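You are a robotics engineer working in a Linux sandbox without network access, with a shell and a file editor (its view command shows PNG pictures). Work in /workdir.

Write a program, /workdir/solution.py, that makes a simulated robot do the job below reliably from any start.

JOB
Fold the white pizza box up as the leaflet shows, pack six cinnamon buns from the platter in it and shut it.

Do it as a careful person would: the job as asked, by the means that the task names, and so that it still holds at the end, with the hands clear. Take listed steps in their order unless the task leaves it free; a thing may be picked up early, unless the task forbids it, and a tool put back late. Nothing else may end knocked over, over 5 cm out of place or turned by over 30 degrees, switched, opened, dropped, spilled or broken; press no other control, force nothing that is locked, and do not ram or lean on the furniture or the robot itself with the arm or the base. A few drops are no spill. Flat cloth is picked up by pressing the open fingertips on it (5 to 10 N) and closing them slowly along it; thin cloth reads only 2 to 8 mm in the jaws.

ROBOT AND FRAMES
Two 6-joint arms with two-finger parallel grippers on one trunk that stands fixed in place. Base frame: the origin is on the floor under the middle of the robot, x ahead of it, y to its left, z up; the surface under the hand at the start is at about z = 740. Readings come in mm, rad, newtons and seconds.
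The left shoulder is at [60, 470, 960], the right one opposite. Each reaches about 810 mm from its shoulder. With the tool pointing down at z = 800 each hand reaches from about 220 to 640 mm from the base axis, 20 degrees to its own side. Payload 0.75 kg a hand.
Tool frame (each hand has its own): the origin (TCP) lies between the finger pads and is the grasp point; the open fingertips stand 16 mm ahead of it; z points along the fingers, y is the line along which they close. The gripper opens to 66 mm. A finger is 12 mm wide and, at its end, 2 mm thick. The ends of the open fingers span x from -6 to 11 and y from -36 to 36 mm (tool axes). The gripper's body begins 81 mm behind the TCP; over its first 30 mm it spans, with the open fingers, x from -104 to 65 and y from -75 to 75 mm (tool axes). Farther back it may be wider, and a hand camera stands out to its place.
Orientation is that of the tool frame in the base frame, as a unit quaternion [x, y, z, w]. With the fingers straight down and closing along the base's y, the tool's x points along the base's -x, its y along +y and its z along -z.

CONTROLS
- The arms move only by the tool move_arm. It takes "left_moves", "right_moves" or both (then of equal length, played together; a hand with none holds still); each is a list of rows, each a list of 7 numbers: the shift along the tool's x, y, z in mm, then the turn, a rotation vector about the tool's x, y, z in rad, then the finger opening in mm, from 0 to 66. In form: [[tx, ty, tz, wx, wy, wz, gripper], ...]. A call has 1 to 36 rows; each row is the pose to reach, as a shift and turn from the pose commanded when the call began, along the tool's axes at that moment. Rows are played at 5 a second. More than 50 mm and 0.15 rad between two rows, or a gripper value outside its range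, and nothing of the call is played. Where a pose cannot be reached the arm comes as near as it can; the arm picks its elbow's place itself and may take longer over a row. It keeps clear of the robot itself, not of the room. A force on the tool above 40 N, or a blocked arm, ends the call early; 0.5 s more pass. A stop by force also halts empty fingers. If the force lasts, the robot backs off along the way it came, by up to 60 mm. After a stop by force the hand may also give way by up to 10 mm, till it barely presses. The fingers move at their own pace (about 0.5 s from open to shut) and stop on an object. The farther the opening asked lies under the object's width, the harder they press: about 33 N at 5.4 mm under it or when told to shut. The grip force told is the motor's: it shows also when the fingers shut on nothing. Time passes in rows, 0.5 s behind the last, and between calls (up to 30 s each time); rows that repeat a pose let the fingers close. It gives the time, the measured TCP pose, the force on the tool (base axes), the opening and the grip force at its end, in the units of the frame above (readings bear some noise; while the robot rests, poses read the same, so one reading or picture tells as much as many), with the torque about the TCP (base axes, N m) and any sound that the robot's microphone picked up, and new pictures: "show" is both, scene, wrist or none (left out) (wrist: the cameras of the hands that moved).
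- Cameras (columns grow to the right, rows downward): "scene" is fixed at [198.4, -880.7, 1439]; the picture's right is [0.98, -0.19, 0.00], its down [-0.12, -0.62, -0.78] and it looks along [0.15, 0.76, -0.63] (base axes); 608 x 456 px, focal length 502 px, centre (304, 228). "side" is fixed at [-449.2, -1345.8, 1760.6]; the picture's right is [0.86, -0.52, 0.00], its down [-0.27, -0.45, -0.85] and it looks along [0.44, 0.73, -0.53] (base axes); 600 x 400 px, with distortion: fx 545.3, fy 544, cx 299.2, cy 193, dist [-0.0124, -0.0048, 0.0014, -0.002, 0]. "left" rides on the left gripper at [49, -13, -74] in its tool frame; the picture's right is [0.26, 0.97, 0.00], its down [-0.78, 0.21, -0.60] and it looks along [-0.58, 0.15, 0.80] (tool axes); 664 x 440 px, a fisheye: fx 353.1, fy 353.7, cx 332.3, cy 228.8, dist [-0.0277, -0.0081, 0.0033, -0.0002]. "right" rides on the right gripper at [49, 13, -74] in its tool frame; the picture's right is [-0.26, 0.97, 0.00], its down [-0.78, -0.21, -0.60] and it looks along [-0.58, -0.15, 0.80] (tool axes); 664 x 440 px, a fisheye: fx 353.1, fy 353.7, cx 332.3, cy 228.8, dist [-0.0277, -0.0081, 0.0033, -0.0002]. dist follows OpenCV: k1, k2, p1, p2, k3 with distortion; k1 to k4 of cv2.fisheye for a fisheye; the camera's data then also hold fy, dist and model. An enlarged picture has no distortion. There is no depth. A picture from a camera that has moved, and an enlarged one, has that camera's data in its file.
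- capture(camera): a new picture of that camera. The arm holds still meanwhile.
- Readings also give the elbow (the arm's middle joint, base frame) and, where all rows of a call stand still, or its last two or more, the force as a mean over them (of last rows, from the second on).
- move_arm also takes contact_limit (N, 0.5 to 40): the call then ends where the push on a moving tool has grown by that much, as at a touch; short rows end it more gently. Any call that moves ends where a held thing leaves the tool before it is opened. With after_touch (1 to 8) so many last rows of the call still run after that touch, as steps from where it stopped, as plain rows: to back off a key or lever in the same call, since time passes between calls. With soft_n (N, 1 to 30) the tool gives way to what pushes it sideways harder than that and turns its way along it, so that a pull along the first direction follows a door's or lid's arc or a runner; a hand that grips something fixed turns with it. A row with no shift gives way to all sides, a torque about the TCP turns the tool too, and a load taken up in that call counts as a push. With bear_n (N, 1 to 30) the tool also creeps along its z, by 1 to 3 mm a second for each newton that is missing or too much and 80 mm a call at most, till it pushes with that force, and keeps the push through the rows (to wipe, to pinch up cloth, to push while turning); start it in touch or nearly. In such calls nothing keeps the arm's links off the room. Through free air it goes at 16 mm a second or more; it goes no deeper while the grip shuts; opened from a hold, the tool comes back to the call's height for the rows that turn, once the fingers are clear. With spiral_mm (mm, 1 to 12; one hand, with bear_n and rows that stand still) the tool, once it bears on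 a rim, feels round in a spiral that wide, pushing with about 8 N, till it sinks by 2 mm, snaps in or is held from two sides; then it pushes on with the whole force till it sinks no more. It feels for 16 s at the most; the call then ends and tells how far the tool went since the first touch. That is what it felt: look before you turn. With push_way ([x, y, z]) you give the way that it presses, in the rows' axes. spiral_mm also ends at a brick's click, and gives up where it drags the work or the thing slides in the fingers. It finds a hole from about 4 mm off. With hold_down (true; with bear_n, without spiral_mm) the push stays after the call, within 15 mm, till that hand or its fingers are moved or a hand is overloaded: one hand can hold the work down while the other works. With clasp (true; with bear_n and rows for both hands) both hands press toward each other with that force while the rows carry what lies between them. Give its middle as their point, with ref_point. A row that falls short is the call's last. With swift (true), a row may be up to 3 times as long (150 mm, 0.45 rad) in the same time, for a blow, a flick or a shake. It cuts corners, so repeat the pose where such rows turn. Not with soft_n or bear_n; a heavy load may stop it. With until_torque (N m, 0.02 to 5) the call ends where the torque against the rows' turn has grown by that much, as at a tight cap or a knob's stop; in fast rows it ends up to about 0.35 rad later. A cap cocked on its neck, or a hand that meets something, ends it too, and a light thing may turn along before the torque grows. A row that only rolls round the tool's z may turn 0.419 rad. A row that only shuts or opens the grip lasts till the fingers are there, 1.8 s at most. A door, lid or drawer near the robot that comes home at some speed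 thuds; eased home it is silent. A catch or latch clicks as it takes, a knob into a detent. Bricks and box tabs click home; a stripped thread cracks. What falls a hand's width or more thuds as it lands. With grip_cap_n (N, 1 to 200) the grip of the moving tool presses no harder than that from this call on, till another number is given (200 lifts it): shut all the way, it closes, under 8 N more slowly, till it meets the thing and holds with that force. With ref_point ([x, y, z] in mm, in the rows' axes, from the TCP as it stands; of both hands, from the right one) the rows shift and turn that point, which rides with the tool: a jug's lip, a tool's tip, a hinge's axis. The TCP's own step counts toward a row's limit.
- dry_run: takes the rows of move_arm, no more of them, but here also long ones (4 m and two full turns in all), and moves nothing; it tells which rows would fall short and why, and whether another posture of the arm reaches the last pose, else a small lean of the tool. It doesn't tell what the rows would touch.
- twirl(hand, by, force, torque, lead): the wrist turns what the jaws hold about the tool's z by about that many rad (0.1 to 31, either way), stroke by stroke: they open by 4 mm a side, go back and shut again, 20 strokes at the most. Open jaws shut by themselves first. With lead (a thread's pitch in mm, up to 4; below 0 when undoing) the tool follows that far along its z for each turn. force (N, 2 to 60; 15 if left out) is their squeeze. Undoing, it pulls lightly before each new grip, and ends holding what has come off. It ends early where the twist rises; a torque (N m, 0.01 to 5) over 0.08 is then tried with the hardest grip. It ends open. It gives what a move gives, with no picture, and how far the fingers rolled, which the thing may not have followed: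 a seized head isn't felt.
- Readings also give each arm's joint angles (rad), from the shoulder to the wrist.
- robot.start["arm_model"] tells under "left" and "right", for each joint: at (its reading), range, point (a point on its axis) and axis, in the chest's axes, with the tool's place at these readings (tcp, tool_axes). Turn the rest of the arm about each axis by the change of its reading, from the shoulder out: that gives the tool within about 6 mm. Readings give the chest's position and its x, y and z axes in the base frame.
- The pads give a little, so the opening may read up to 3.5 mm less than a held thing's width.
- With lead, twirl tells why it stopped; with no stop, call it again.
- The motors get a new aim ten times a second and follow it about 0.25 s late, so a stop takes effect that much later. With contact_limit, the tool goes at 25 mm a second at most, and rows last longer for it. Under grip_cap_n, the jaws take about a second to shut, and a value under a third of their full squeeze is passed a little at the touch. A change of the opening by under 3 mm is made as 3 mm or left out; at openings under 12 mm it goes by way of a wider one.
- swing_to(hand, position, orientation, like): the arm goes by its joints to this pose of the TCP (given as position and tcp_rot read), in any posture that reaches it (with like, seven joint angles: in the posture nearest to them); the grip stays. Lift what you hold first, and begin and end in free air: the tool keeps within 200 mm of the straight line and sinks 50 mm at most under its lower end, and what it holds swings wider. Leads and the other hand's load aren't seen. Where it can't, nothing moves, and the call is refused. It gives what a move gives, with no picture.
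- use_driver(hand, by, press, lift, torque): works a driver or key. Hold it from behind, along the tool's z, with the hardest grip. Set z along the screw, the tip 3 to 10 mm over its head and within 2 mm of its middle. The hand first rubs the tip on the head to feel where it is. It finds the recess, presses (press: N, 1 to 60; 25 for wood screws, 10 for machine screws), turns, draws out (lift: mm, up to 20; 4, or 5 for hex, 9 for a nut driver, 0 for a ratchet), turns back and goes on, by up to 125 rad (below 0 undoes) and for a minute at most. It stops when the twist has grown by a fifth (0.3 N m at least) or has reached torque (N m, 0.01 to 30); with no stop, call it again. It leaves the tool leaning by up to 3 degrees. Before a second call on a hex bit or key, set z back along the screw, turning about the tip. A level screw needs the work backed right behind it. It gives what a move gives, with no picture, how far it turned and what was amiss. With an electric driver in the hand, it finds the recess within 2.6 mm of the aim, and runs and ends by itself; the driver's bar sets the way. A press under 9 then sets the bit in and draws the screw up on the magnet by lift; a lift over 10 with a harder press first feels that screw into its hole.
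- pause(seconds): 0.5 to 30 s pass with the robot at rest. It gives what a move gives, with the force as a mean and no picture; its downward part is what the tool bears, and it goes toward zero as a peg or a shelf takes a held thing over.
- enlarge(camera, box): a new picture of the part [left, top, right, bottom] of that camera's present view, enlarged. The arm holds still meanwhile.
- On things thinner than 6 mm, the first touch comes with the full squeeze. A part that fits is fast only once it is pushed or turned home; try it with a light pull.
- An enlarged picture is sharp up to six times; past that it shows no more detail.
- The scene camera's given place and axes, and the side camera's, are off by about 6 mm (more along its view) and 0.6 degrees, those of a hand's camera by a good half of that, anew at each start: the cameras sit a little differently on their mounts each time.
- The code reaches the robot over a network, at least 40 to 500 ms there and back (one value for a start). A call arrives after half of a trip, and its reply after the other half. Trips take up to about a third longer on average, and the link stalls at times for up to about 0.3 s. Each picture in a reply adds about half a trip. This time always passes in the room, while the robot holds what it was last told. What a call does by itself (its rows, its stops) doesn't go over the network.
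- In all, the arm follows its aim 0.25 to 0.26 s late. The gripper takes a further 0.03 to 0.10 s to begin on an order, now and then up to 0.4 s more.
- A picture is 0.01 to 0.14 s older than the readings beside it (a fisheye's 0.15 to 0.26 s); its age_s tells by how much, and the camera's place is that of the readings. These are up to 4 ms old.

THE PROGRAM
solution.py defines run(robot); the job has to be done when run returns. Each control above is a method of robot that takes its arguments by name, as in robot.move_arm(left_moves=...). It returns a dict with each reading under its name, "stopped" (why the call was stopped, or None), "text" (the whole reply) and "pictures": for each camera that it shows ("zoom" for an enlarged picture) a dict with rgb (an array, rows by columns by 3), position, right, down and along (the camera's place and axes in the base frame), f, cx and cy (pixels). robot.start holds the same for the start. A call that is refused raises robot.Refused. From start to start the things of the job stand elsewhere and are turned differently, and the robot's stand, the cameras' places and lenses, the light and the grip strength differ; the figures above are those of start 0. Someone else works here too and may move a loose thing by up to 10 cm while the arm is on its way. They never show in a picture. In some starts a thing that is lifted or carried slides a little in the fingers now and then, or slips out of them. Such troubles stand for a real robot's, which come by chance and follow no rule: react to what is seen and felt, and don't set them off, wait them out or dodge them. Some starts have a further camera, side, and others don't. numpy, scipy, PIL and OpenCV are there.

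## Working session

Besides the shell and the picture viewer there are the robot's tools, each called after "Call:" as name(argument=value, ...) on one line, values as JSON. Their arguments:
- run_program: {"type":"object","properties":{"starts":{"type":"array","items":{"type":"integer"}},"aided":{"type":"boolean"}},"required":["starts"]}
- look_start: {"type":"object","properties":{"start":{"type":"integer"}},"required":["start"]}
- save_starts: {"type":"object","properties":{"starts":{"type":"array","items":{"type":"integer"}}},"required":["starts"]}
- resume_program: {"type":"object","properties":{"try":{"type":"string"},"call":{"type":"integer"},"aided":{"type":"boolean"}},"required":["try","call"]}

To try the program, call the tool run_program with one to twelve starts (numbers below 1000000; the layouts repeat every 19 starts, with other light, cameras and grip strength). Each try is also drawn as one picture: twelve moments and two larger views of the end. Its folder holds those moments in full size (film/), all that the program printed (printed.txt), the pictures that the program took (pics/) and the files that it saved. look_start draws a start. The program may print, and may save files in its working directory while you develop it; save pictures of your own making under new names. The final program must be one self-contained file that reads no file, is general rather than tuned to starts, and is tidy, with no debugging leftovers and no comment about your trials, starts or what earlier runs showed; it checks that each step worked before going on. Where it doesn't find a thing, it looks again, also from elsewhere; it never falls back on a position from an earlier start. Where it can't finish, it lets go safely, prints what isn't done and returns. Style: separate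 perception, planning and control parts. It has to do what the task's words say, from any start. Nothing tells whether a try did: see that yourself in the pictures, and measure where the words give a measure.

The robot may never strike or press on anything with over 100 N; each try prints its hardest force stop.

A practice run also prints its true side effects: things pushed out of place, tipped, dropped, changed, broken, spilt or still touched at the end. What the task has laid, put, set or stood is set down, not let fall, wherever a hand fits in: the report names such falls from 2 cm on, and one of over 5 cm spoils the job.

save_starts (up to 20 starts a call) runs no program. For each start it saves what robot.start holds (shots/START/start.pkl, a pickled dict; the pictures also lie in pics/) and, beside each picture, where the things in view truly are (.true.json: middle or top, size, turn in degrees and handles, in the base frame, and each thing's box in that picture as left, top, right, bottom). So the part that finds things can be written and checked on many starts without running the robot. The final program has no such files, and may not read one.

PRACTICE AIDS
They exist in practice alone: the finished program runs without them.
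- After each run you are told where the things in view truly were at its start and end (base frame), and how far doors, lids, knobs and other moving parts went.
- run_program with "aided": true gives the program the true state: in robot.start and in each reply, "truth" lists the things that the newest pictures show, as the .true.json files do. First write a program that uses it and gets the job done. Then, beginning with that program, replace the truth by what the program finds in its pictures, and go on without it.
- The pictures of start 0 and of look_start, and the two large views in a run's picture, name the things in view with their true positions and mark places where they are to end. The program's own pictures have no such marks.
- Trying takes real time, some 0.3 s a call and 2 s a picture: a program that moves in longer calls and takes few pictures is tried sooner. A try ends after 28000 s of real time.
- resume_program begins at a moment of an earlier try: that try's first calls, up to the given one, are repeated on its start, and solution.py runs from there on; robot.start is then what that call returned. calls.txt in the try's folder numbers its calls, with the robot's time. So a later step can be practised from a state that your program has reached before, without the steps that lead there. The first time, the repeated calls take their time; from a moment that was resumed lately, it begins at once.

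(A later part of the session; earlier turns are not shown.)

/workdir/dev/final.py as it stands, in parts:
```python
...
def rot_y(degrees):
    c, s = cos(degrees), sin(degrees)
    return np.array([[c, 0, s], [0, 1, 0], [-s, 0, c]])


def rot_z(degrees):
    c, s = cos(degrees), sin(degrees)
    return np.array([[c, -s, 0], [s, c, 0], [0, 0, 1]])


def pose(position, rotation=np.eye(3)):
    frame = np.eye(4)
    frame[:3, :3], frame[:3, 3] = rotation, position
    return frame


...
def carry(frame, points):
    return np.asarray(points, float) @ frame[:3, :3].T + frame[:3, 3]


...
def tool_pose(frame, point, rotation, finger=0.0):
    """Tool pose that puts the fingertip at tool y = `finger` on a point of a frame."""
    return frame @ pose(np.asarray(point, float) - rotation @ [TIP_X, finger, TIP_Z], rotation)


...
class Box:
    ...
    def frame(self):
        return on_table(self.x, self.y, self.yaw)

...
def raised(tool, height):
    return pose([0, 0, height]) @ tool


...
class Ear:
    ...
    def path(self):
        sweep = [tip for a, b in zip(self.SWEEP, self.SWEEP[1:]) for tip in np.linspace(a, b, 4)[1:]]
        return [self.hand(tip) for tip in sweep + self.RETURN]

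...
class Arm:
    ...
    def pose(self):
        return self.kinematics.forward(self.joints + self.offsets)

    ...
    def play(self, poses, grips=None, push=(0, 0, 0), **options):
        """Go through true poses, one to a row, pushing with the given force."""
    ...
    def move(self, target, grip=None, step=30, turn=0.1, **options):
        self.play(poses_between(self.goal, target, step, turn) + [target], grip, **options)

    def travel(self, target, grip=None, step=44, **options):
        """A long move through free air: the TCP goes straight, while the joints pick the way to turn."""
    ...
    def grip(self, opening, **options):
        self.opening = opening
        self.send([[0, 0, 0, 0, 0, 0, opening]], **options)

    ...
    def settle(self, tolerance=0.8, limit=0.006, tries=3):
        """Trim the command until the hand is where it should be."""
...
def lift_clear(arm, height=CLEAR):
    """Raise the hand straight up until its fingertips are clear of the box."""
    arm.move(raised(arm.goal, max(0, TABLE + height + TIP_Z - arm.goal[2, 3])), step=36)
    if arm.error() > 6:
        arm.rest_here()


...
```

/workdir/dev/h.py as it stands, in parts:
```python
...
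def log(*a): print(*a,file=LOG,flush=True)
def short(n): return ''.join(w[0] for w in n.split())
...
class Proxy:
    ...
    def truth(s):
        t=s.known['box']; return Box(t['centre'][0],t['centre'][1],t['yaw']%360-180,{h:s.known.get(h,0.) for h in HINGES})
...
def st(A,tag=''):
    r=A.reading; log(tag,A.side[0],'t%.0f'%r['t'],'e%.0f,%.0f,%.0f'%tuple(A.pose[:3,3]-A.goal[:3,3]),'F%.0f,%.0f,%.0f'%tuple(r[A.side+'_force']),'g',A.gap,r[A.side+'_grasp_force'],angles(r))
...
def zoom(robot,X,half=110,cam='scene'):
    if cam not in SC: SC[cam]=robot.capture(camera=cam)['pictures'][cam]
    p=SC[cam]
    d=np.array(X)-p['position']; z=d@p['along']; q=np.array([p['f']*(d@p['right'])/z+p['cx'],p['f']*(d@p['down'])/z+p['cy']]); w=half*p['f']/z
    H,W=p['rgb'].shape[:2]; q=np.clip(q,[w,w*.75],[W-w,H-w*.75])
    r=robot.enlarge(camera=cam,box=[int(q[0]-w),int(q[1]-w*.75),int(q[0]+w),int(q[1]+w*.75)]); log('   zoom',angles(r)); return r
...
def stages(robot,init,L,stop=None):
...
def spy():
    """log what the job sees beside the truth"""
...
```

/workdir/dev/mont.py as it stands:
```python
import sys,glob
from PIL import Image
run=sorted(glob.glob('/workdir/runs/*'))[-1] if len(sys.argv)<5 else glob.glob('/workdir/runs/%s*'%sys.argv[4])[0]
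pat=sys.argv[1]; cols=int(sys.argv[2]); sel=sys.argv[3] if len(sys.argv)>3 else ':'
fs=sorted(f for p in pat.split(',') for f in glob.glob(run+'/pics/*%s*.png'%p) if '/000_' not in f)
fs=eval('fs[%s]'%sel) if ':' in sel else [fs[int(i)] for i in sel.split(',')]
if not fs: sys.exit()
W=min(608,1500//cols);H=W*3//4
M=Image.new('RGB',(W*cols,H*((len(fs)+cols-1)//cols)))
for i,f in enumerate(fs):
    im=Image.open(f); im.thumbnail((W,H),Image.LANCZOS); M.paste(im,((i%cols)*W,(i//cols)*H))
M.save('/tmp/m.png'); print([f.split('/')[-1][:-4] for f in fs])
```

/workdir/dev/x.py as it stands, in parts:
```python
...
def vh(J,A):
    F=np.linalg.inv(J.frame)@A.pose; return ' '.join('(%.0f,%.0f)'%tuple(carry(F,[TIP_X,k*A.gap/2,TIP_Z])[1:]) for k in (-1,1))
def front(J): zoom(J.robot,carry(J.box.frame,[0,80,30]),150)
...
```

```bash
cd /workdir; cat dev/h.py dev/x.py solution.py dev/L
```

```text
"""dev harness: logging proxy + checkpoints around final.py"""
import sys,pickle,time,traceback,os
sys.path.insert(0,'/workdir/dev')
import final
from final import *
np.set_printoptions(suppress=True,precision=1,linewidth=170)
LOG=open('log.txt','w')
def log(*a): print(*a,file=LOG,flush=True)
def short(n): return ''.join(w[0] for w in n.split())
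def angles(r):
    o=[]
    for t in r.get('truth') or []:
        n=t['name']
        if n=='white pizza box': o.append('[%.0f %.0f %.0f %.0f t%s]'%(*t['centre'],(t['yaw']%360)-180,t['tilt']))
        elif 'now' in t and abs(t['now'])>1.5: o.append('%s %.0f'%(short(n[16:]),t['now']))
    return ' '.join(o[:1]+sorted(o[1:]))
def show(b): return None if b is None else '[%.1f %.1f %.1f] '%(b.x,b.y,b.yaw)+' '.join(sorted('%s %.0f'%(short(n),a) for n,a in b.angles.items() if abs(a)>1.5))
class Proxy:
    verbose=False
    def __init__(s,robot,n=0):
        s._r=robot;s.n=n;s.start=robot.start;s.Refused=robot.Refused;s.last=robot.start;s.known={};s.note(robot.start)
    def note(s,r):
        s.last=r; s.t=r.get('t',getattr(s,'t',0))
        for t in r.get('truth') or []:
            if t['name']=='white pizza box': s.known['box']=t
            elif 'now' in t: s.known[t['name'][16:]]=t['now']
    def truth(s):
        t=s.known['box']; return Box(t['centre'][0],t['centre'][1],t['yaw']%360-180,{h:s.known.get(h,0.) for h in HINGES})
    def __getattr__(s,k):
        f=getattr(s._r,k)
        def g(**kw):
            s.n+=1; r=f(**kw); s.note(r)
            snd=[l for l in r['text'].split('\n') if 'ound' in l or 'heard' in l]
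            if k=='move_arm' and (s.verbose or r['stopped'] or snd):
                h='left' if 'left_moves' in kw else 'right'
                log('  .',s.n,h[0],'t%.0f'%r['t'],'F%.0f,%.0f,%.0f'%tuple(r[h+'_force']),'g',r[h+'_finger_gap'],r[h+'_grasp_force'],(r['stopped'] or '')[:100],snd or '',angles(r))
            return r
        return g
def tips(A):
    T=A.pose;g=A.gap/2
    return 'h%.1f,%.1f'%tuple((T@[TIP_X,y,16,1])[2]-740 for y in (-g,g))
def st(A,tag=''):
    r=A.reading; log(tag,A.side[0],'t%.0f'%r['t'],'e%.0f,%.0f,%.0f'%tuple(A.pose[:3,3]-A.goal[:3,3]),'F%.0f,%.0f,%.0f'%tuple(r[A.side+'_force']),'g',A.gap,r[A.side+'_grasp_force'],angles(r))
SC={}
def zoom(robot,X,half=110,cam='scene'):
    if cam not in SC: SC[cam]=robot.capture(camera=cam)['pictures'][cam]
    p=SC[cam]
    d=np.array(X)-p['position']; z=d@p['along']; q=np.array([p['f']*(d@p['right'])/z+p['cx'],p['f']*(d@p['down'])/z+p['cy']]); w=half*p['f']/z
    H,W=p['rgb'].shape[:2]; q=np.clip(q,[w,w*.75],[W-w,H-w*.75])
    r=robot.enlarge(camera=cam,box=[int(q[0]-w),int(q[1]-w*.75),int(q[0]+w),int(q[1]+w*.75)]); log('   zoom',angles(r)); return r
class P(pickle.Pickler):
    def persistent_id(s,o): return 'robot' if isinstance(o,Proxy) else None
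def stages(robot,init,L,stop=None):
    t=robot.start.get('t',0); robot=Proxy(robot)
    key=lambda r:'/workdir/dev/ck/%.1f_%.1f_%.1f.pkl'%(r['t'],r['right_position'][0],r['left_position'][0])
    if t>0.5:
        import glob; num=lambda f:np.array(f.split('/')[-1][:-4].split('_'),float); f=min(glob.glob('/workdir/dev/ck/*_*.pkl'),key=lambda f:abs(num(f)-num(key(robot.start)))@[3,1,1])
        u=pickle.Unpickler(open(f,'rb')); u.persistent_load=lambda _:robot
        J,robot.n,robot.known,last=u.load(); i=[n for n,_ in L].index(last)+1
    else: J=init(robot); i=0
    for name,f in L[i:]:
        log('==',name); t0=time.time()
        try: f(J)
        except Exception:
            log(''.join(traceback.format_exc().splitlines(True)[-7:])); zoom(robot,robot.truth().frame[:3,3],220); return
        r=robot.pause(seconds=0.5)
        P(open(key(r),'wb')).dump((J,robot.n,robot.known,name)); log('CKPT',name,'call',robot.n,'t%.0f'%r['t'],'real %.0f'%(time.time()-t0),angles(r))
        if name==stop: break
def spy():
    """log what the job sees beside the truth"""
    def wrap(cls,name,after=None,before=None):
        f=getattr(cls,name)
        def g(*a,**k):
            if before: before(*a,**k)
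            r=f(*a,**k)
            if after: after(r,*a,**k)
            return r
        setattr(cls,name,g)
    def looked(r,J,arm,*a,**k):
        T=J.robot.truth(); b=J.box; seen={t['name'][16:] for t in J.robot.last.get('truth') or []}
        d=' '.join('%s %.0f/%.0f'%(short(n),b.angles[n],T.angles[n]) for n in HINGES if n in seen and (abs(b.angles[n]-T.angles[n])>3.5 or (a and n in a[0])))
        log('look',J.robot.n,arm.side[0],'t%.0f'%J.robot.t,'[%.0f %.0f %.0f] d%.0f,%.0f,%.0f'%(T.x,T.y,T.yaw,b.x-T.x,b.y-T.y,b.yaw-T.yaw),'z%.1f a%.1f,%.1f'%(J.frame[2,3]-740,*np.degrees(J.frame[2,:2])),d)
        if hasattr(final,'_last'): pickle.dump(final._last+(T,),open('look%03d.pkl'%J.robot.n,'wb'))
    wrap(Job,'look',looked)
    def tb(r,picture,box,*a):
        final._last=(picture.data,picture.place,picture.fingers,box,a)
        if r is None: log('   LOST'); pickle.dump(final._last+(None,),open('lost%d.pkl'%(time.time()%1e5),'wb'))
    wrap(final,'track_box',tb)
    def pic(r,s,data,place=None,fingers=()): s.data=data; s.fingers=fingers
    wrap(Picture,'__init__',pic)
    wrap(final,'drag',before=lambda arm,f,sh:log('drag',sh))
    wrap(final,'slide_by_side',before=lambda arm,side,f,g:log('slide',side,g[:2,3],'%.0f'%np.degrees(np.arctan2(g[1,0],g[0,0]))))
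    wrap(final,'touch_down',lambda r,arm,*a,**k:log('   down','e%.1f,%.1f,%.1f'%tuple(arm.pose[:3,3]-arm.goal[:3,3]),'F%.0f'%arm.reading[arm.side+'_force'][2],tips(arm)))
    wrap(Pinch,'let_go',before=lambda s:log('   top tilt %.0f g %.0f'%(s.tilt,s.arm.gap),' '.join('%s %.0f'%(short(n),s.arm.robot.known.get(n,-99)) for n in [s.crease.name])))
    pl=Arm.play
    def play(s,poses,grips=None,push=(0,0,0),**k):
        pl(s,poses,grips,push,**k)
        if np.shape(push)==(7,3): st(s,'   pressed')
    Arm.play=play
    wrap(final,'calibrate',lambda r,arms,*a:log('cal',show(r[0]),r[1],*[np.degrees(A.offsets) for A in arms]))
from h import *
def hold(J):
    R,L=J.right,J.left
    hands=[(L,t) for t in RollOver.key_poses()]+[(R,RollOver.HOLD)]
    J.make_room(hands); log('margin',J.room.margin(J.box,hands))
    T=J.frame@RollOver.HOLD; R.travel(raised(T,CLEAR),10); R.move(T); R.play([T]*2,push=(0,0,-20)); st(R,'hold')
    L.travel(view_pose(L,carry(J.box.frame,[0,110,0]),rot_z(-70)@DOWN,240,30),OPEN); J.look(L)
def vh(J,A):
    F=np.linalg.inv(J.frame)@A.pose; return ' '.join('(%.0f,%.0f)'%tuple(carry(F,[TIP_X,k*A.gap/2,TIP_Z])[1:]) for k in (-1,1))
def front(J): zoom(J.robot,carry(J.box.frame,[0,80,30]),150)
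def follow(J,P,tag):
    L=J.left
    for p,g in P:
        L.follow([J.frame@p],[g]); st(L,tag+' '+vh(J,L))
def raising(J):
    L=J.left; T=J.frame@RollOver.approach(); L.travel(raised(T,CLEAR),OPEN,grip_cap_n=25); L.move(T); L.settle(1.5); st(L,'down')
    J.push=np.zeros(3); follow(J,RollOver.raising(),'raise'); front(J)
def rolling(J):
    L=J.left; P=RollOver.rolling()
    follow(J,P[:4],'roll'); front(J); follow(J,P[4:7],'roll'); front(J); follow(J,P[7:],'roll'); front(J)
    L.grip(0); st(L,'squeeze'); front(J)
def release(J):
    L=J.left; L.grip(30); st(L,'open'); lift_clear(L); st(L,'up'); front(J)
def overtest(J):
    R=J.right; c=SIDES[1]
    for cap,top in ((25,152),(25,152),(200,165),(200,175)):
        R.travel(J.frame@c.hand(c.inset,0,OPEN,CLEAR),OPEN); J.look(R,[c.name])
        p=Pinch(R,J.frame,c,c.angle(J.box)); R.travel(raised(p.hand(p.tilt,p.gap),75),p.gap)
        touch_down(R,p.hand(p.tilt,p.gap),p.gap); slope=180-top; gap=(p.inset*sin(slope)+1.4)/sin(slope+40)
        with contextlib.suppress(Stopped): p.rock((20,min(p.gap,p.inset+12),6),(40,gap,6),grip_cap_n=cap)
        st(R,'top %.0f'%gap); zoom(J.robot,carry(J.frame,[-90,0,20]),130)
        p.let_go(); lift_clear(R); zoom(J.robot,carry(J.frame,[-90,0,20]),130)

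def square(J):
    for c in SIDES:
        J.hover(J.right); J.look(J.right); J.make_room([(J.right,handle(c.name))])
        with J.working(J.right): square_side(J.right,c.name,J.frame)
    J.hover(J.right); J.look(J.right,[c.name for c in SIDES])
def zero(J):
    J.box=J.box.bent({n:0. for n in HINGES if abs(J.box.angles[n])<3})
def rocktest(J):
    R=J.right; c=SIDES[1]
    for mode in ('rock','dwell','press'):
        R.travel(J.frame@c.hand(7,0,OPEN,CLEAR),OPEN); J.look(R,[c.name])
        p=Pinch(R,J.frame,c,J.box); R.travel(raised(p.hand(p.tilt,p.gap),75),p.gap); log('inset',p.inset,p.gap,p.overhang); st(R,'over')
        if mode=='rock':
            for hh in (60,50,40,25,12):
                R.move(raised(p.hand(p.tilt,p.gap),hh),p.gap); st(R,'h%d'%hh)
        touch_down(R,p.hand(p.tilt,p.gap),p.gap); slope=32; gap=(p.inset*sin(slope)+1.4)/sin(slope+42)
        with contextlib.suppress(Stopped):
            for k in range(6 if mode=='rock' else 1):
                p.rock((20,min(p.gap,p.inset+12),6),(42,gap,6),grip_cap_n=25); st(R,'top')
                if mode=='dwell':
                    for _ in range(3): R.reading=J.robot.pause(seconds=20); st(R,'dwell')
                if mode=='press':
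                    r=(p.inset-gap*cos(42))/cos(40)+3
                    def tool(a,tilt,g):
                        return J.frame@tool_pose(c.frame,[r*cos(a),0,r*sin(a)],rot_y(tilt)@c.rotation,-c.inner_finger*g)
                    R.play([tool(36,t,g) for t,g in ((36,30),(30,33),(24,36),(18,40),(12,42),(6,42),(0,42),(0,42))],[30,33,36,40,42,42,42,42],(0,0,-12)); st(R,'on')
                    for a,F in ((32,16),(28,22),(24,26),(20,28),(16,30)):
                        R.play([tool(a,0,42)]*3,42,(0,0,-F)); st(R,'press'); log(tips(R))
                    zoom(J.robot,carry(J.frame,[-90,0,20]),130)
                    R.play([tool(a,0,42) for a in (30,45,60,75)],42); break
                p.rock((34,gap+6,6),(0,OPEN,7)); st(R,'open')
        lift_clear(R); st(R,'up')
def ridge(J):
    L=J.left
    P=[RollOver.hand((88,h),inner) for h,inner in ((42,(58,90)),(41,(66,80)),(40,(72,70)),(40,(74,65)))]
    follow(J,P,'ridge'); p,g=RollOver.hand((87,39),(73,63))
    L.play([J.frame@p]*3,g,(0,-2,-8)); st(L,'p8 '+vh(J,L))
    L.play([J.frame@p]*3,g,(0,-4,-20)); st(L,'p20 '+vh(J,L))
    L.reading=J.robot.pause(seconds=10); st(L,'wait '+vh(J,L)); front(J)
def square2(J):
    R,L=J.right,J.left
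    lift_clear(R); st(R,'R up')
    for s,name in ((1,'left side'),(-1,'right side')):
        T=J.frame@tool_pose(np.eye(4),[s*(HALF_WIDTH-1),-45,24],rot_y(-s*3)@rot_x(15)@ACROSS)
        log('margin',J.room.margin(J.box,[(R,np.linalg.inv(J.frame)@T)]))
        R.travel(raised(T,CLEAR-24),56); R.move(T); R.settle(1.5); st(R,'at')
        R.grip(0,grip_cap_n=12); st(R,'grip'); R.grip(44); st(R,'open'); lift_clear(R)
    T=J.frame@RollOver.HOLD; R.travel(raised(T,CLEAR),10); R.move(T); R.play([T]*2,push=(0,0,-20)); st(R,'hold'); st(L,vh(J,L)); front(J)
def rolling2(J):
    L=J.left; L.play([L.pose]*2,L.gap,(0,-2,-6)); st(L,'ease '+vh(J,L))
    P=[RollOver.hand((87,h),inner) for h,inner in ((35,(64,52)),(34,(58,45)),(32,(59,39)),(30,(62,35)),(27,(66,31)),(25,(71,28)),(25,(77,26)))]
    for k,(p,g) in enumerate(P):
        L.follow([J.frame@p],[g]); st(L,'roll '+vh(J,L))
    front(J); L.grip(0); st(L,'squeeze'); L.reading=J.robot.pause(seconds=3); st(L,'wait'); front(J)
def seat(J):
    L=J.left; T=L.pose; L.trim*=0; J.robot.verbose=True
    for F in (10,20,28,34):
        L.play([raised(T,-F/8)]*4,0,(0,0,-F)); st(L,'push %d '%F+vh(J,L))
    front(J)
    L.play([L.pose]*3,0); st(L,'ease '+vh(J,L))
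def seat(J):
    R,L=J.right,J.left; J.robot.verbose=True; L.trim*=0
    L.play([L.pose]*2,0,(0,0,-3),grip_cap_n=8); st(L,'light '+vh(J,L))
    lift_clear(R,120); st(R,'R up')
    T=J.frame@tool_pose(np.eye(4),[82,80.5,58],rot_y(18)@DOWN)
    R.travel(raised(pose([0,-90,0])@T,50),0,grip_cap_n=20); R.travel(raised(T,20)); R.move(raised(T,6)); R.settle(1); st(R,'over')
    for F in (8,16,24,32):
        R.play([T]*3,0,(0,0,-F)); st(R,'push %d '%F+vh(J,R))
    front(J)
    R.move(raised(T,20)); R.travel(raised(pose([0,-90,0])@T,50)); st(R,'off')
def seat(J):
    R,L=J.right,J.left; J.robot.verbose=True; L.trim*=0
    p=J.frame@RollOver.hand((87.5,25),(78.5,25))[0]
    L.move(p); L.settle(1); st(L,'level '+vh(J,L))
    lift_clear(R,120); st(R,'R up')
    T=J.frame@tool_pose(np.eye(4),[82,80.5,58],rot_y(18)@DOWN)
    R.travel(raised(pose([0,-90,0])@T,50),0,grip_cap_n=20); R.travel(raised(T,20)); R.move(raised(T,6)); R.settle(1); st(R,'over')
    R.play([T]*3,0,(0,0,-10)); st(R,'push 10 '+vh(J,R))
    L.grip(13); st(L,'loose')
    for F in (16,24):
        R.play([raised(T,-2)]*3,0,(0,0,-F)); st(R,'push %d '%F+vh(J,R))
    L.grip(0,grip_cap_n=6); st(L,'close 6')
    L.reading=J.robot.pause(seconds=2); st(L,'wait'); front(J)
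    R.move(raised(T,20)); R.travel(raised(pose([0,-90,0])@T,50)); st(R,'off')
def seat(J):
    R,L=J.right,J.left; J.robot.verbose=True; L.trim*=0
    def at(h,lean): return J.frame@tool_pose(np.eye(4),[-5,82.5,h],rot_x(-lean)@DOWN@rot_y(-25))
    log(at(25,6),L.pose)
    L.grip(13); L.move(at(46,0),step=8); L.settle(1.5,L.LOAD_TRIM); st(L,'high '+vh(J,L))
    for cyc in range(2):
        L.play([at(46,l) for l in (6,12,18,24,30,30)],[14,15,16,17,18,18]) if cyc==0 else None
        st(L,'lean '+vh(J,L))
        L.grip(0,grip_cap_n=20); st(L,'squeeze '+vh(J,L))
        for F in (10,18):
            L.play([at(45,30)]*3,0,(0,-3,-F)); st(L,'push %d '%F+vh(J,L))
        for l in (20,10,0,-4):
            L.play([at(45,l+5),at(45,l),at(45,l)],0,(0,-3,-18)); st(L,'lean %d '%l+vh(J,L))
        front(J)
        if J.robot.known['wall top']>85: break
    L.play([L.pose]*3,0); st(L,'ease '+vh(J,L))
def tuck(J):
    R,L=J.right,J.left; J.robot.verbose=True
    def at(v,h): return J.frame@tool_pose(np.eye(4),[35,v,h],rot_x(36)@DOWN)
    R.move(raised(R.goal,70),0); R.travel(at(42,72),0); R.settle(1.5); st(R,'over')
    for v,h in ((44,50),(47,38),(53,29),(60,23),(67,19),(73,17),(77,16),(80,16)):
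        R.follow([at(v,h)],[0]); st(R,'tuck '+vh(J,R)+' L'+vh(J,L))
    front(J); R.move(at(50,25)); st(R,'back'); lift_clear(R)
def seat(J):
    R,L=J.right,J.left; J.robot.verbose=True; L.trim*=0
    def at(h): return J.frame@tool_pose(np.eye(4),[-15,83.5,h],DOWN@rot_y(-25))
    L.grip(13); L.move(at(10),step=8); L.settle(1.5,L.LOAD_TRIM); st(L,'low '+vh(J,L))
    L.play([at(5)]*3,13,(0,0,-16)); st(L,'on base '+vh(J,L))
    L.grip(0,grip_cap_n=5); st(L,'light '+vh(J,L))
    lift_clear(R,120); st(R,'R up')
    v=carry(np.linalg.inv(J.frame)@L.pose,[TIP_X,0,TIP_Z])[1]
    T=J.frame@tool_pose(np.eye(4),[82,v-2,58],rot_y(18)@rot_z(35)@DOWN)
    R.travel(raised(pose([0,-90,0])@T,50),0,grip_cap_n=20); R.travel(raised(T,20)); R.move(raised(T,6)); R.settle(1); st(R,'over')
    for F in (8,14,20,25,29):
        R.play([raised(T,-F/10)]*3,0,(0,0,-F)); st(R,'push %d '%F+vh(J,R))
    L.grip(0,grip_cap_n=20); st(L,'close'); front(J)
    R.move(raised(T,20)); R.travel(raised(pose([0,-90,0])@T,50)); st(R,'off')
import sys; sys.path.insert(0,'/workdir/dev')
from x import *
spy()
def run(robot): stages(robot,Job,[('rolling2',rolling2),('seat',seat),('release',release)])
#!/bin/bash
cd /workdir; d=$(ls -d runs/* | tail -1); echo $d; tail -n ${1:-100} $d/log.txt | grep -v '^end' | grep -v '^   tilt' | sed -E "s/ \| (${2:-zzz}) -?[0-9]+//g" | cut -c1-150
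```

```bash
cd /workdir; dev/L 40; ls runs/052_start12/pics runs/052_start12; python3 dev/mont.py zoom 3
```

```text
runs/052_start12
  . 536 l t988 F2,-10,3 g 12.0 3.0   [307 -176 742 1 t0] fw 90 iw 121 ls 88 rfe 90 rs 88 wt 55
  . 537 l t989 F-1,0,3 g 12.0 1.8   [309 -170 742 1 t0] fw 90 iw 121 ls 88 rfe 90 rs 88 wt 55
low (77,10) (89,10) l t989 e-2,-1,-0 F-1,0,3 g 12.0 1.8 [309 -170 742 1 t0] fw 90 iw 121 ls 88 rfe 90 rs 88 wt 55
  . 538 l t990 F-5,12,18 g 12.0 2.8   [309 -169 741 1 t0] fw 90 iw 121 ls 88 rfe 90 rs 88 wt 55
on base (78,7) (90,7) l t990 e-1,0,2 F-5,12,18 g 12.0 2.8 [309 -169 741 1 t0] fw 90 iw 121 ls 88 rfe 90 rs 88 wt 55
  . 539 l t996 F-5,9,17 g 11.8 2.0   [309 -169 741 1 t0] fw 90 iw 121 ls 88 rfe 90 rs 88 wt 55
light (78,7) (89,7) l t996 e-1,-0,2 F-5,9,17 g 11.8 2.0 [309 -169 741 1 t0] fw 90 iw 121 ls 88 rfe 90 rs 88 wt 55
  . 540 r t998 F-1,-0,-7 g 9.2 0.2   [309 -169 741 1 t0] fw 90 iw 121 ls 88 rfe 90 rs 88 wt 55
R up r t998 e0,0,0 F-1,-0,-7 g 9.2 0.2 [309 -169 741 1 t0] fw 90 iw 121 ls 88 rfe 90 rs 88 wt 55
  . 541 r t1000 F-10,-8,0 g 0.0 26.3   [309 -169 741 1 t0] fw 90 iw 121 ls 88 rfe 90 rs 88 wt 55
  . 542 r t1002 F-15,-13,1 g 0.0 26.1   [309 -169 741 1 t0] fw 90 iw 121 ls 88 rfe 90 rs 88 wt 55
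  . 543 r t1003 F1,1,3 g 0.0 26.2   [309 -169 741 1 t0] fw 90 iw 121 ls 88 rfe 90 rs 88 wt 55
  . 544 r t1004 F-14,-14,0 g 0.0 26.0   [309 -169 741 1 t0] fw 90 iw 121 ls 88 rfe 90 rs 88 wt 55
  . 545 r t1006 F-7,-8,1 g 0.0 25.8   [309 -169 741 1 t0] fw 90 iw 121 ls 88 rfe 90 rs 88 wt 55
  . 546 r t1007 F-14,-13,1 g 0.0 25.5   [309 -170 741 1 t0] fw 90 iw 121 ls 88 rfe 90 rs 88 wt 55
over r t1007 e-0,0,0 F-14,-13,1 g 0.0 25.5 [309 -170 741 1 t0] fw 90 iw 121 ls 88 rfe 90 rs 88 wt 55
  . 547 r t1008 F10,8,14 g 0.0 25.7   [309 -170 741 1 t0] fw 90 iw 120 ls 88 rfe 90 rs 88 wt 56
push 8 (83,61) (83,61) r t1008 e1,1,4 F10,8,14 g 0.0 25.7 [309 -170 741 1 t0] fw 90 iw 120 ls 88 rfe 90 rs 88 wt 56
  . 548 r t1010 F6,6,18 g 0.0 25.3   [309 -170 741 1 t0] fw 90 iw 119 ls 88 rfe 90 rs 88 wt 57
push 14 (83,61) (83,61) r t1010 e1,1,5 F6,6,18 g 0.0 25.3 [309 -170 741 1 t0] fw 90 iw 119 ls 88 rfe 90 rs 88 wt 57
  . 549 r t1011 F-8,-8,24 g 0.0 25.7   [309 -170 741 1 t0] fw 90 iw 116 ls 88 rfe 90 rs 88 wt 60
push 20 (82,61) (82,61) r t1011 e1,1,5 F-8,-8,24 g 0.0 25.7 [309 -170 741 1 t0] fw 90 iw 116 ls 88 rfe 90 rs 88 wt 60
  . 550 r t1012 F1,0,32 g 0.0 26.0   [309 -170 741 1 t0] fw 90 iw 108 ls 88 rfe 90 rs 88 wt 69
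push 25 (82,59) (82,59) r t1012 e1,0,4 F1,0,32 g 0.0 26.0 [309 -170 741 1 t0] fw 90 iw 108 ls 88 rfe 90 rs 88 wt 69
  . 551 r t1014 F2,0,39 g 0.0 25.5   [309 -170 741 1 t0] fw 90 iw 108 ls 88 rfe 90 rs 88 wt 69
push 29 (82,59) (82,59) r t1014 e1,0,4 F2,0,39 g 0.0 25.5 [309 -170 741 1 t0] fw 90 iw 108 ls 88 rfe 90 rs 88 wt 69
  . 552 l t1015 F2,-9,16 g 11.0 17.7   [309 -170 741 1 t0] fw 90 iw 108 ls 88 rfe 90 rs 88 wt 69
close l t1015 e-1,-0,1 F2,-9,16 g 11.0 17.7 [309 -170 741 1 t0] fw 90 iw 108 ls 88 rfe 90 rs 88 wt 69
   zoom [309 -170 741 1 t0] fw 90 iw 108 lfe 90 ls 88 rfe 90 rs 88 wt 69
  . 555 r t1018 F0,1,-6 g 0.0 26.0   [309 -170 741 1 t0] fw 90 iw 119 lfe 90 ls 88 rfe 90 rs 88 wt 60
  . 556 r t1019 F13,10,-3 g 0.0 25.4   [309 -170 741 1 t0] fw 90 iw 119 lfe 90 ls 88 rfe 90 rs 88 wt 60
off r t1019 e3,-1,1 F13,10,-3 g 0.0 25.4 [309 -170 741 1 t0] fw 90 iw 119 lfe 90 ls 88 rfe 90 rs 88 wt 60
CKPT seat call 557 t1020 real 57 [309 -170 741 1 t0] fw 90 iw 119 lfe 90 ls 88 rfe 90 rs 88 wt 60
== release
  . 558 l t1022 F-0,-3,17 g 28.8 0.0   [311 -175 741 1 t0] fw 90 iw 118 lfe 90 ls 88 rfe 90 rs 88 wt 56
open l t1022 e-0,1,1 F-0,-3,17 g 28.8 0.0 [311 -175 741 1 t0] fw 90 iw 118 lfe 90 ls 88 rfe 90 rs 88 wt 56
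  . 559 l t1024 F1,-4,-5 g 29.8 1.1   [312 -154 812 2 t15] fw 88 iw 105 lfe 89 ls 88 rfe 89 rs 88 wt 45
up l t1024 e1,0,3 F1,-4,-5 g 29.8 1.1 [312 -154 812 2 t15] fw 88 iw 105 lfe 89 ls 88 rfe 89 rs 88 wt 45
   zoom [312 -154 811 2 t15] fw 88 iw 105 lfe 89 ls 88 rfe 89 rs 88 wt 45
CKPT release call 561 t1025 real 7 [312 -154 811 2 t15] fw 88 iw 104 lfe 89 ls 88 rfe 89 rs 88 wt 45
runs/052_start12:
calls.txt
film
film.png
log.txt
pics
printed.txt
solution.py

runs/052_start12/pics:
619_scene.json
619_scene.png
620_zoom.json
620_zoom.png
626_zoom.json
626_zoom.png
['620_zoom', '626_zoom']
```

View /tmp/m.png

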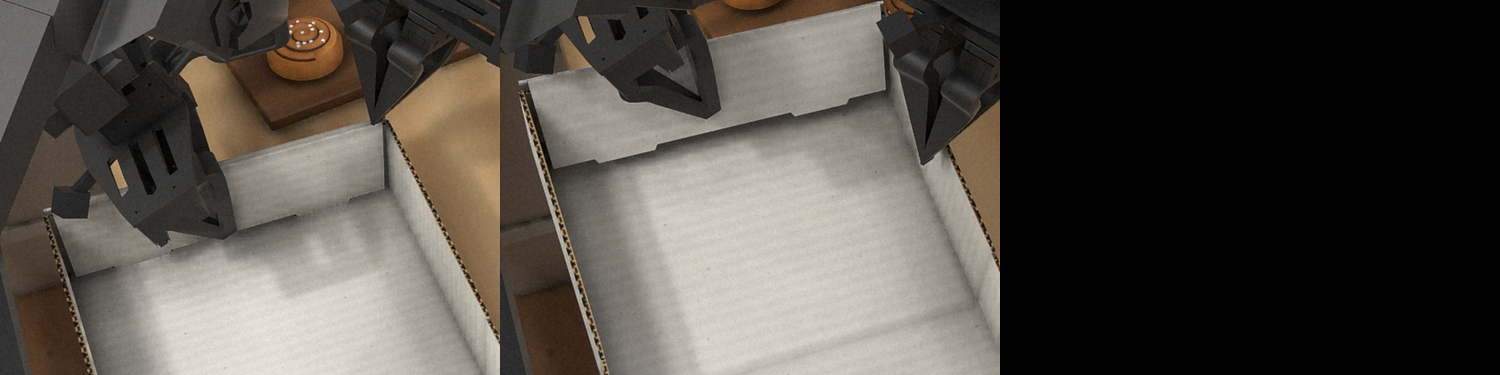

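```bash
cd /workdir
cat >> dev/x.py <<'E'
def seat2(J):
    R,L=J.right,J.left; J.robot.verbose=True
    L.grip(15); L.grip(0,grip_cap_n=9); st(L,'light '+vh(J,L))
    v=carry(np.linalg.inv(J.frame)@L.pose,[TIP_X,0,TIP_Z])[1]
    T=J.frame@tool_pose(np.eye(4),[82,v-4,58],rot_y(18)@rot_z(35)@DOWN)
    R.travel(raised(T,20)); R.move(raised(T,6)); R.settle(1); st(R,'over')
    for F in (12,20,26,30):
        R.play([raised(T,-F/8)]*3,0,(0,0,-F)); st(R,'push %d '%F+vh(J,R))
    L.grip(0,grip_cap_n=33); st(L,'close'); front(J)
    R.move(raised(T,20)); R.travel(raised(pose([0,-90,0])@T,50)); st(R,'off')
def release(J):
    L=J.left; L.grip(20); st(L,'open'); L.grip(60); st(L,'open'); front(J); lift_clear(L); st(L,'up'); front(J)
E
cat > solution.py <<'E'
import sys; sys.path.insert(0,'/workdir/dev')
from x import *
spy()
def run(robot): stages(robot,Job,[('seat',seat),('seat2',seat2),('release',release)])
E
```

```text
(no output)
```

Call:
resume_program(try="052_start12", call=557, aided=true)

```text
start 12: the program ran to its end; ended at 1035 s after 12 calls; force stops 1, the hardest at 40 N; side effects: buns box front is still touched; buns box roll is still touched; buns box inner is still touched; picture: runs/053_start12/film.png
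truly, at the start (base frame, mm): white pizza box middle [437.0, -230.0, 741.0], turned -178.0 degrees; cinnamon bun middle [392.0, 38.0, 762.0], turned 165.0 degrees; white pizza box inside top [437.0, -231.0, 743.0], turned -178.0 degrees; cinnamon bun middle [561.0, 63.0, 762.0], turned 73.0 degrees; cinnamon bun middle [477.0, 50.0, 762.0], turned -61.0 degrees; cinnamon bun middle [548.0, 146.0, 762.0], turned 6.0 degrees; cinnamon bun middle [380.0, 121.0, 762.0], turned 98.0 degrees; cinnamon bun middle [464.0, 133.0, 762.0], turned -128.0 degrees; white pizza box right front ear middle [305.0, -122.0, 741.0], turned to -0.0 degrees (shut 90.0, open 0.0); white pizza box right side middle [309.0, -234.0, 741.0], turned to 0.0 degrees (shut 90.0, open 0.0); white pizza box front wall middle [433.0, -116.0, 741.0], turned to -0.0 degrees (shut 90.0, open 0.0); white pizza box wall top middle [432.0, -86.0, 741.0], turned to -0.0 degrees (shut 90.0, open 0.0); white pizza box inner wall middle [431.0, -57.0, 741.0], turned to -0.0 degrees (shut 90.0, open 0.0); white pizza box right back ear middle [314.0, -347.0, 741.0], turned to 0.0 degrees (shut 90.0, open 0.0); white pizza box back wall middle [441.0, -343.0, 741.0], turned to -0.0 degrees (shut 90.0, open 0.0); platter middle [470.0, 92.0, 745.0], turned -82.0 degrees
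truly, at the end (base frame, mm): white pizza box middle [310.0, -171.0, 742.0], turned -179.0 degrees; cinnamon bun middle [392.0, 38.0, 762.0], turned 165.0 degrees; white pizza box inside top [310.0, -173.0, 743.0], turned -179.0 degrees; cinnamon bun middle [561.0, 63.0, 762.0], turned 73.0 degrees; cinnamon bun middle [477.0, 50.0, 762.0], turned -61.0 degrees; cinnamon bun middle [548.0, 146.0, 762.0], turned 6.0 degrees; cinnamon bun middle [380.0, 121.0, 762.0], turned 98.0 degrees; cinnamon bun middle [464.0, 133.0, 762.0], turned -128.0 degrees; white pizza box front wall middle [309.0, -85.0, 768.0], turned to 89.9 degrees (shut 90.0, open 0.0); white pizza box inner wall middle [309.0, -92.0, 771.0], turned to 110.0 degrees (shut 90.0, open 0.0); white pizza box wall top middle [309.0, -88.0, 796.0], turned to 67.6 degrees (shut 90.0, open 0.0); white pizza box left front ear middle [382.0, -87.0, 769.0], turned to 89.6 degrees (shut 90.0, open 0.0); white pizza box right front ear middle [236.0, -89.0, 769.0], turned to 89.6 degrees (shut 90.0, open 0.0); white pizza box left side middle [412.0, -170.0, 768.0], turned to 88.2 degrees (shut 90.0, open 0.0); white pizza box right side middle [208.0, -173.0, 768.0], turned to 88.2 degrees (shut 90.0, open 0.0); white pizza box back wall middle [311.0, -285.0, 741.0], turned to -0.0 degrees (shut 90.0, open 0.0)
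truly, parts that move: white pizza box right front ear turns from 90 (shut) to 0 (open) degrees: -0 at the start, -0 to 90 on the way, 89.6 at the end; white pizza box right side turns from 90 (shut) to 0 (open) degrees: 0 at the start, 0 to 88.3 on the way, 88.2 at the end; white pizza box front wall turns from 90 (shut) to 0 (open) degrees: -0 at the start, -0 to 90.5 on the way, 89.9 at the end; white pizza box wall top turns from 90 (shut) to 0 (open) degrees: -0 at the start, -0 to 69.5 on the way, 67.6 at the end; white pizza box inner wall turns from 90 (shut) to 0 (open) degrees: -0 at the start, -0 to 121.1 on the way, 110 at the end; white pizza box right back ear turns from 90 (shut) to 0 (open) degrees: 0 at the start, -3 to 0 on the way, -3 at the end; white pizza box back wall turns from 90 (shut) to 0 (open) degrees: -0 at the start, -0.6 to 2.2 on the way, -0 at the end; white pizza box left side turns from 90 (shut) to 0 (open) degrees: 87.9 at the start, 87.8 to 88.3 on the way, 88.2 at the end
```

```bash
cd /workdir; dev/L 40 | grep -v '^  \. .* r t.*g 0.0 2[0-9.]*   \[' 
```

```text
runs/053_start12
== seat2
  . 558 l t1022 F0,-5,15 g 14.4 0.1   [310 -171 741 1 t0] fw 90 iw 118 ls 88 rfe 90 rs 88 wt 58
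  . 559 l t1023 F-3,10,16 g 12.0 9.2   [310 -171 741 1 t0] fw 90 iw 119 ls 88 rfe 90 rs 88 wt 58
light (76,6) (88,6) l t1023 e-1,-2,1 F-3,10,16 g 12.0 9.2 [310 -171 741 1 t0] fw 90 iw 119 ls 88 rfe 90 rs 88 wt 58
over r t1028 e1,0,-1 F-4,-5,1 g 0.0 25.8 [310 -171 741 1 t0] fw 90 iw 119 ls 88 rfe 90 rs 88 wt 57
push 12 (78,60) (78,60) r t1030 e1,0,3 F2,2,14 g 0.0 26.6 [310 -171 741 1 t0] fw 90 iw 114 ls 88 rfe 90 rs 88 wt 62
push 20 (78,59) (78,59) r t1031 e1,-0,3 F11,8,25 g 0.0 26.2 [310 -171 741 1 t0] fw 90 iw 108 ls 88 rfe 90 rs 88 wt 69
push 26 (78,58) (78,58) r t1032 e1,0,4 F12,8,34 g 0.0 26.5 [310 -171 741 1 t0] fw 90 iw 108 ls 88 rfe 90 rs 88 wt 70
  . 567 r t1034 F-1,-2,3 g 0.0 26.4 stopped in row 3 (right hand): the force on the tool passed its limit at 40 N (the readings are from  [310 -171 74
    ~~^^^^^^^^^^^^^^^^^^^^^^^^
  File "/workdir/dev/final.py", line 1014, in play
    steps = steps[self.send(rows, **options):]
                  ~~~~~~~~~^^^^^^^^^^^^^^^^^
  File "/workdir/dev/final.py", line 999, in send
    raise Stopped(why)
final.Stopped: stopped in row 3 (right hand): the force on the tool passed its limit at 40 N (the readings are from after the stop); the commanded pos

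   zoom [310 -171 741 1 t0] fw 90 iw 110 lfe 90 ls 88 rfe 90 rs 88 wt 68
```

```bash
cd /workdir; f=$(ls shots/*/pics/*scene*.true.json shots/*/*scene*.true.json 2>/dev/null | head -1); echo $f; python3 - <<E
import json
d=json.load(open("$f"))
L=d if isinstance(d,list) else d.get('things',d)
for t in L:
    if 'pizza' in t['name']: print({k:v for k,v in t.items() if k!='box'})
E
ls runs/053_start12/pics; cat runs/053_start12/pics/*zoom*.json | head -c 1500
```

```text
shots/0/pics/000_scene.true.json
{'name': 'white pizza box', 'centre': [330.0, -150.0, 741.0], 'size': [203.0, 173.0, 3.0], 'yaw': -173.0, 'tilt': 0, 'foot_top_z': [740.0, 743.0]}
{'name': 'white pizza box inside', 'top': [330.0, -152.0, 743.0], 'size': [176.0, 136.0], 'yaw': -173.0}
{'name': 'white pizza box front wall', 'centre': [316.0, -38.0, 741.0], 'moves': 'turns', 'axis': [0.99, 0.12, 0.0], 'pivot': [320.0, -64.0, 741.0], 'now': -0.0, 'shut_open': [90.0, 0.0]}
{'name': 'white pizza box wall top', 'centre': [313.0, -8.0, 741.0], 'moves': 'turns', 'axis': [0.99, 0.12, 0.0], 'pivot': [313.0, -12.0, 741.0], 'now': -0.0, 'shut_open': [90.0, 0.0]}
{'name': 'white pizza box inner wall', 'centre': [309.0, 21.0, 741.0], 'handles': [[307.0, 39.0, 741.0]], 'moves': 'turns', 'axis': [0.99, 0.12, 0.0], 'pivot': [312.0, -5.0, 741.0], 'now': -0.0, 'shut_open': [90.0, 0.0]}
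{'name': 'white pizza box right front ear', 'centre': [189.0, -54.0, 741.0], 'handles': [[191.0, -31.0, 741.0]], 'moves': 'turns', 'axis': [0.99, 0.12, 0.0], 'pivot': [192.0, -84.0, 741.0], 'now': -0.0, 'shut_open': [90.0, 0.0]}
{'name': 'white pizza box right side', 'centre': [203.0, -166.0, 741.0], 'moves': 'turns', 'axis': [-0.12, 0.99, 0.0], 'pivot': [229.0, -163.0, 741.0], 'now': 0.0, 'shut_open': [90.0, 0.0]}
{'name': 'white pizza box left front ear', 'centre': [443.0, -23.0, 741.0], 'handles': [[430.0, -2.0, 741.0]], 'moves': 'turns', 'axis': [0.99, 0.12, 0.0], 'pivot': [448.0, -52.0, 741.0], 'now': -0.0, 'shut_open': [90.0, 0.0]}
{'name': 'white pizza box left side', 'centre': [457.0, -135.0, 741.0], 'moves': 'turns', 'axis': [0.12, -0.99, 0.0], 'pivot': [431.0, -138.0, 741.0], 'now': 0.0, 'shut_open': [90.0, 0.0]}
636_scene.json
636_scene.png
637_zoom.json
637_zoom.png
{"position": [205.8, -827.4, 1506.6], "right": [0.9273, -0.3743, 0.0], "down": [-0.2669, -0.6613, -0.701], "along": [0.2624, 0.65, -0.7132], "f": 1379.5, "cx": 510.1, "cy": 124.9, "age_s": 0.024}
```

```bash
cd /workdir; cat >> dev/x.py <<'E'
def fine(J,tag=''):
    k=J.robot.known; log(tag,' '.join('%s %.1f'%(short(n),k.get(n,0)) for n in ('front wall','wall top','inner wall','left side','left front ear')),'tot %.1f'%(k['wall top']+k['inner wall']),'Lg',J.left.gap,J.left.reading['left_grasp_force'])
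def tab(J,u=-56): zoom(J.robot,carry(J.robot.truth().frame,[u,79,12]),45)
def seat2(J):
    R,L=J.right,J.left; J.robot.verbose=False
    L.grip(15); L.grip(0,grip_cap_n=9); fine(J,'light')
    v=carry(np.linalg.inv(J.frame)@L.pose,[TIP_X,0,TIP_Z])[1]
    T=J.frame@tool_pose(np.eye(4),[82,v-4,58],rot_y(18)@rot_z(35)@DOWN)
    R.travel(raised(T,20)); R.move(raised(T,6)); R.settle(1); tab(J,56)
    for F in (12,15,18,21):
        R.play([raised(T,-F/8)]*3,0,(0,0,-F)); fine(J,'push %d %.0f'%(F,R.reading['right_force'][2]))
    tab(J,56)
    for cap in (16,25,40):
        L.grip(0,grip_cap_n=cap); L.reading=J.robot.pause(seconds=1); fine(J,'close %d'%cap)
    tab(J,56)
    L.grip(13); fine(J,'open')
    for F in (24,26):
        R.play([raised(T,-F/8)]*3,0,(0,0,-F)); fine(J,'push %d %.0f'%(F,R.reading['right_force'][2]))
    L.grip(0); fine(J,'close'); tab(J,56)
    R.move(raised(T,20)); R.travel(raised(pose([0,-90,0])@T,50)); fine(J,'off')
E
cat > solution.py <<'E'
import sys; sys.path.insert(0,'/workdir/dev')
from x import *
spy()
def run(robot): stages(robot,Job,[('seat',seat),('seat2',seat2),('release',release)])
E
```

```text
(no output)
```

Call:
resume_program(try="052_start12", call=557, aided=true)

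```text
start 12: the program ran to its end; ended at 1061 s after 34 calls; force stops 0; side effects: none; picture: runs/054_start12/film.png
truly, at the start (base frame, mm): white pizza box middle [437.0, -230.0, 741.0], turned -178.0 degrees; cinnamon bun middle [392.0, 38.0, 762.0], turned 165.0 degrees; white pizza box inside top [437.0, -231.0, 743.0], turned -178.0 degrees; cinnamon bun middle [561.0, 63.0, 762.0], turned 73.0 degrees; cinnamon bun middle [477.0, 50.0, 762.0], turned -61.0 degrees; cinnamon bun middle [548.0, 146.0, 762.0], turned 6.0 degrees; cinnamon bun middle [380.0, 121.0, 762.0], turned 98.0 degrees; cinnamon bun middle [464.0, 133.0, 762.0], turned -128.0 degrees; white pizza box right front ear middle [305.0, -122.0, 741.0], turned to -0.0 degrees (shut 90.0, open 0.0); white pizza box right side middle [309.0, -234.0, 741.0], turned to 0.0 degrees (shut 90.0, open 0.0); white pizza box front wall middle [433.0, -116.0, 741.0], turned to -0.0 degrees (shut 90.0, open 0.0); white pizza box wall top middle [432.0, -86.0, 741.0], turned to -0.0 degrees (shut 90.0, open 0.0); white pizza box inner wall middle [431.0, -57.0, 741.0], turned to -0.0 degrees (shut 90.0, open 0.0); white pizza box right back ear middle [314.0, -347.0, 741.0], turned to 0.0 degrees (shut 90.0, open 0.0); white pizza box back wall middle [441.0, -343.0, 741.0], turned to -0.0 degrees (shut 90.0, open 0.0); platter middle [470.0, 92.0, 745.0], turned -82.0 degrees
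truly, at the end (base frame, mm): white pizza box middle [311.0, -169.0, 742.0], turned -179.0 degrees; cinnamon bun middle [392.0, 38.0, 762.0], turned 165.0 degrees; white pizza box inside top [311.0, -171.0, 743.0], turned -179.0 degrees; cinnamon bun middle [561.0, 63.0, 762.0], turned 73.0 degrees; cinnamon bun middle [477.0, 50.0, 762.0], turned -61.0 degrees; cinnamon bun middle [548.0, 146.0, 762.0], turned 6.0 degrees; cinnamon bun middle [380.0, 121.0, 762.0], turned 98.0 degrees; cinnamon bun middle [464.0, 133.0, 762.0], turned -128.0 degrees; white pizza box inner wall middle [310.0, -78.0, 796.0], turned to 78.1 degrees (shut 90.0, open 0.0); white pizza box wall top middle [309.0, -52.0, 788.0], turned to 36.8 degrees (shut 90.0, open 0.0); white pizza box left side middle [415.0, -167.0, 768.0], turned to 85.7 degrees (shut 90.0, open 0.0); white pizza box front wall middle [309.0, -67.0, 763.0], turned to 54.3 degrees (shut 90.0, open 0.0); white pizza box right front ear middle [235.0, -85.0, 770.0], turned to 84.5 degrees (shut 90.0, open 0.0); white pizza box left front ear middle [384.0, -82.0, 770.0], turned to 84.5 degrees (shut 90.0, open 0.0); white pizza box left back ear middle [417.0, -280.0, 768.0], turned to -0.7 degrees (shut 90.0, open 0.0); white pizza box right side middle [208.0, -172.0, 768.0], turned to 85.7 degrees (shut 90.0, open 0.0)
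truly, parts that move: white pizza box right front ear turns from 90 (shut) to 0 (open) degrees: -0 at the start, -0 to 89.6 on the way, 84.5 at the end; white pizza box right side turns from 90 (shut) to 0 (open) degrees: 0 at the start, 0 to 88.4 on the way, 85.7 at the end; white pizza box front wall turns from 90 (shut) to 0 (open) degrees: -0 at the start, -0 to 90.5 on the way, 54.3 at the end; white pizza box wall top turns from 90 (shut) to 0 (open) degrees: -0 at the start, -0 to 72 on the way, 36.8 at the end; white pizza box inner wall turns from 90 (shut) to 0 (open) degrees: -0 at the start, -0 to 119 on the way, 78.1 at the end; white pizza box right back ear turns from 90 (shut) to 0 (open) degrees: 0 at the start, -3 to 0 on the way, -3 at the end; white pizza box back wall turns from 90 (shut) to 0 (open) degrees: -0 at the start, -0 to -0 on the way, 0 at the end; white pizza box left side turns from 90 (shut) to 0 (open) degrees: 88.3 at the start, 85.7 to 88.4 on the way, 85.7 at the end
```

```bash
cd /workdir; dev/L 40; python3 dev/mont.py zoom 3
```

```text
runs/054_start12
== seat2
light fw 90.3 wt 57.5 iw 118.6 ls 88.2 lfe 90.0 tot 176.1 Lg 12.0 9.2
   zoom [310 -171 741 1 t0] fw 90 iw 119 lfe 90 ls 88 rs 88 wt 57
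push 12 17 fw 90.3 wt 58.1 iw 118.1 ls 87.9 lfe 89.8 tot 176.2 Lg 12.0 9.2
push 15 20 fw 90.2 wt 60.1 iw 116.2 ls 87.9 lfe 89.7 tot 176.3 Lg 12.0 9.2
push 18 23 fw 90.0 wt 64.3 iw 112.3 ls 88.1 lfe 89.6 tot 176.6 Lg 12.0 9.2
push 21 26 fw 89.7 wt 69.8 iw 107.1 ls 88.3 lfe 89.6 tot 176.9 Lg 12.0 9.2
   zoom [310 -171 742 1 t0] fw 90 iw 107 lfe 90 ls 88 rs 88 wt 70
close 16 fw 89.7 wt 69.8 iw 107.2 ls 88.3 lfe 89.6 tot 177.0 Lg 11.6 14.5
close 25 fw 89.7 wt 69.8 iw 107.4 ls 88.3 lfe 89.6 tot 177.2 Lg 11.2 20.2
close 40 fw 90.0 wt 69.4 iw 108.3 ls 88.3 lfe 89.8 tot 177.7 Lg 10.6 33.6
   zoom [310 -171 741 1 t0] fw 90 iw 108 lfe 90 ls 88 rs 88 wt 69
open fw 89.8 wt 69.6 iw 108.2 ls 88.3 lfe 89.6 tot 177.8 Lg 12.6 0.2
push 24 31 fw 89.8 wt 69.8 iw 107.9 ls 88.3 lfe 89.6 tot 177.7 Lg 12.6 0.2
push 26 35 fw 89.8 wt 69.8 iw 107.9 ls 88.3 lfe 89.6 tot 177.7 Lg 12.6 0.2
close fw 89.9 wt 69.4 iw 109.3 ls 88.3 lfe 89.6 tot 178.7 Lg 9.4 33.1
   zoom [311 -172 742 1 t0] fw 90 iw 108 lfe 90 ls 88 rs 88 wt 72
off fw 90.0 wt 72.0 iw 108.2 ls 88.4 lfe 89.6 tot 180.2 Lg 9.4 33.1
CKPT seat2 call 585 t1054 real 53 [310 -173 742 1 t0] fw 90 iw 108 lfe 90 ls 88 rs 88 wt 72
== release
open l t1056 e-0,-0,1 F1,-9,17 g 19.6 0.0 [310 -174 741 1 t0] fw 90 iw 114 lfe 90 ls 88 rs 88 wt 64
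open l t1057 e1,1,2 F-5,11,19 g 58.6 0.0 [312 -184 741 1 t0] fw 90 iw 112 lfe 90 ls 88 rs 88 wt 55
   zoom [312 -184 741 1 t0] fw 90 iw 112 lfe 90 ls 88 rfe 90 rs 88 wt 55
up l t1059 e1,1,5 F-0,2,-6 g 59.6 0.0 [311 -169 742 1 t0] fw 54 iw 78 lfe 84 ls 86 rfe 84 rs 86 wt 37
   zoom [311 -169 742 1 t0] fw 54 iw 78 lfe 84 ls 86 rfe 84 rs 86 wt 37
CKPT release call 591 t1061 real 8 [311 -169 742 1 t0] fw 54 iw 78 lfe 84 ls 86 rfe 84 rs 86 wt 37
['633_zoom', '638_zoom', '645_zoom', '650_zoom', '656_zoom', '658_zoom']
```

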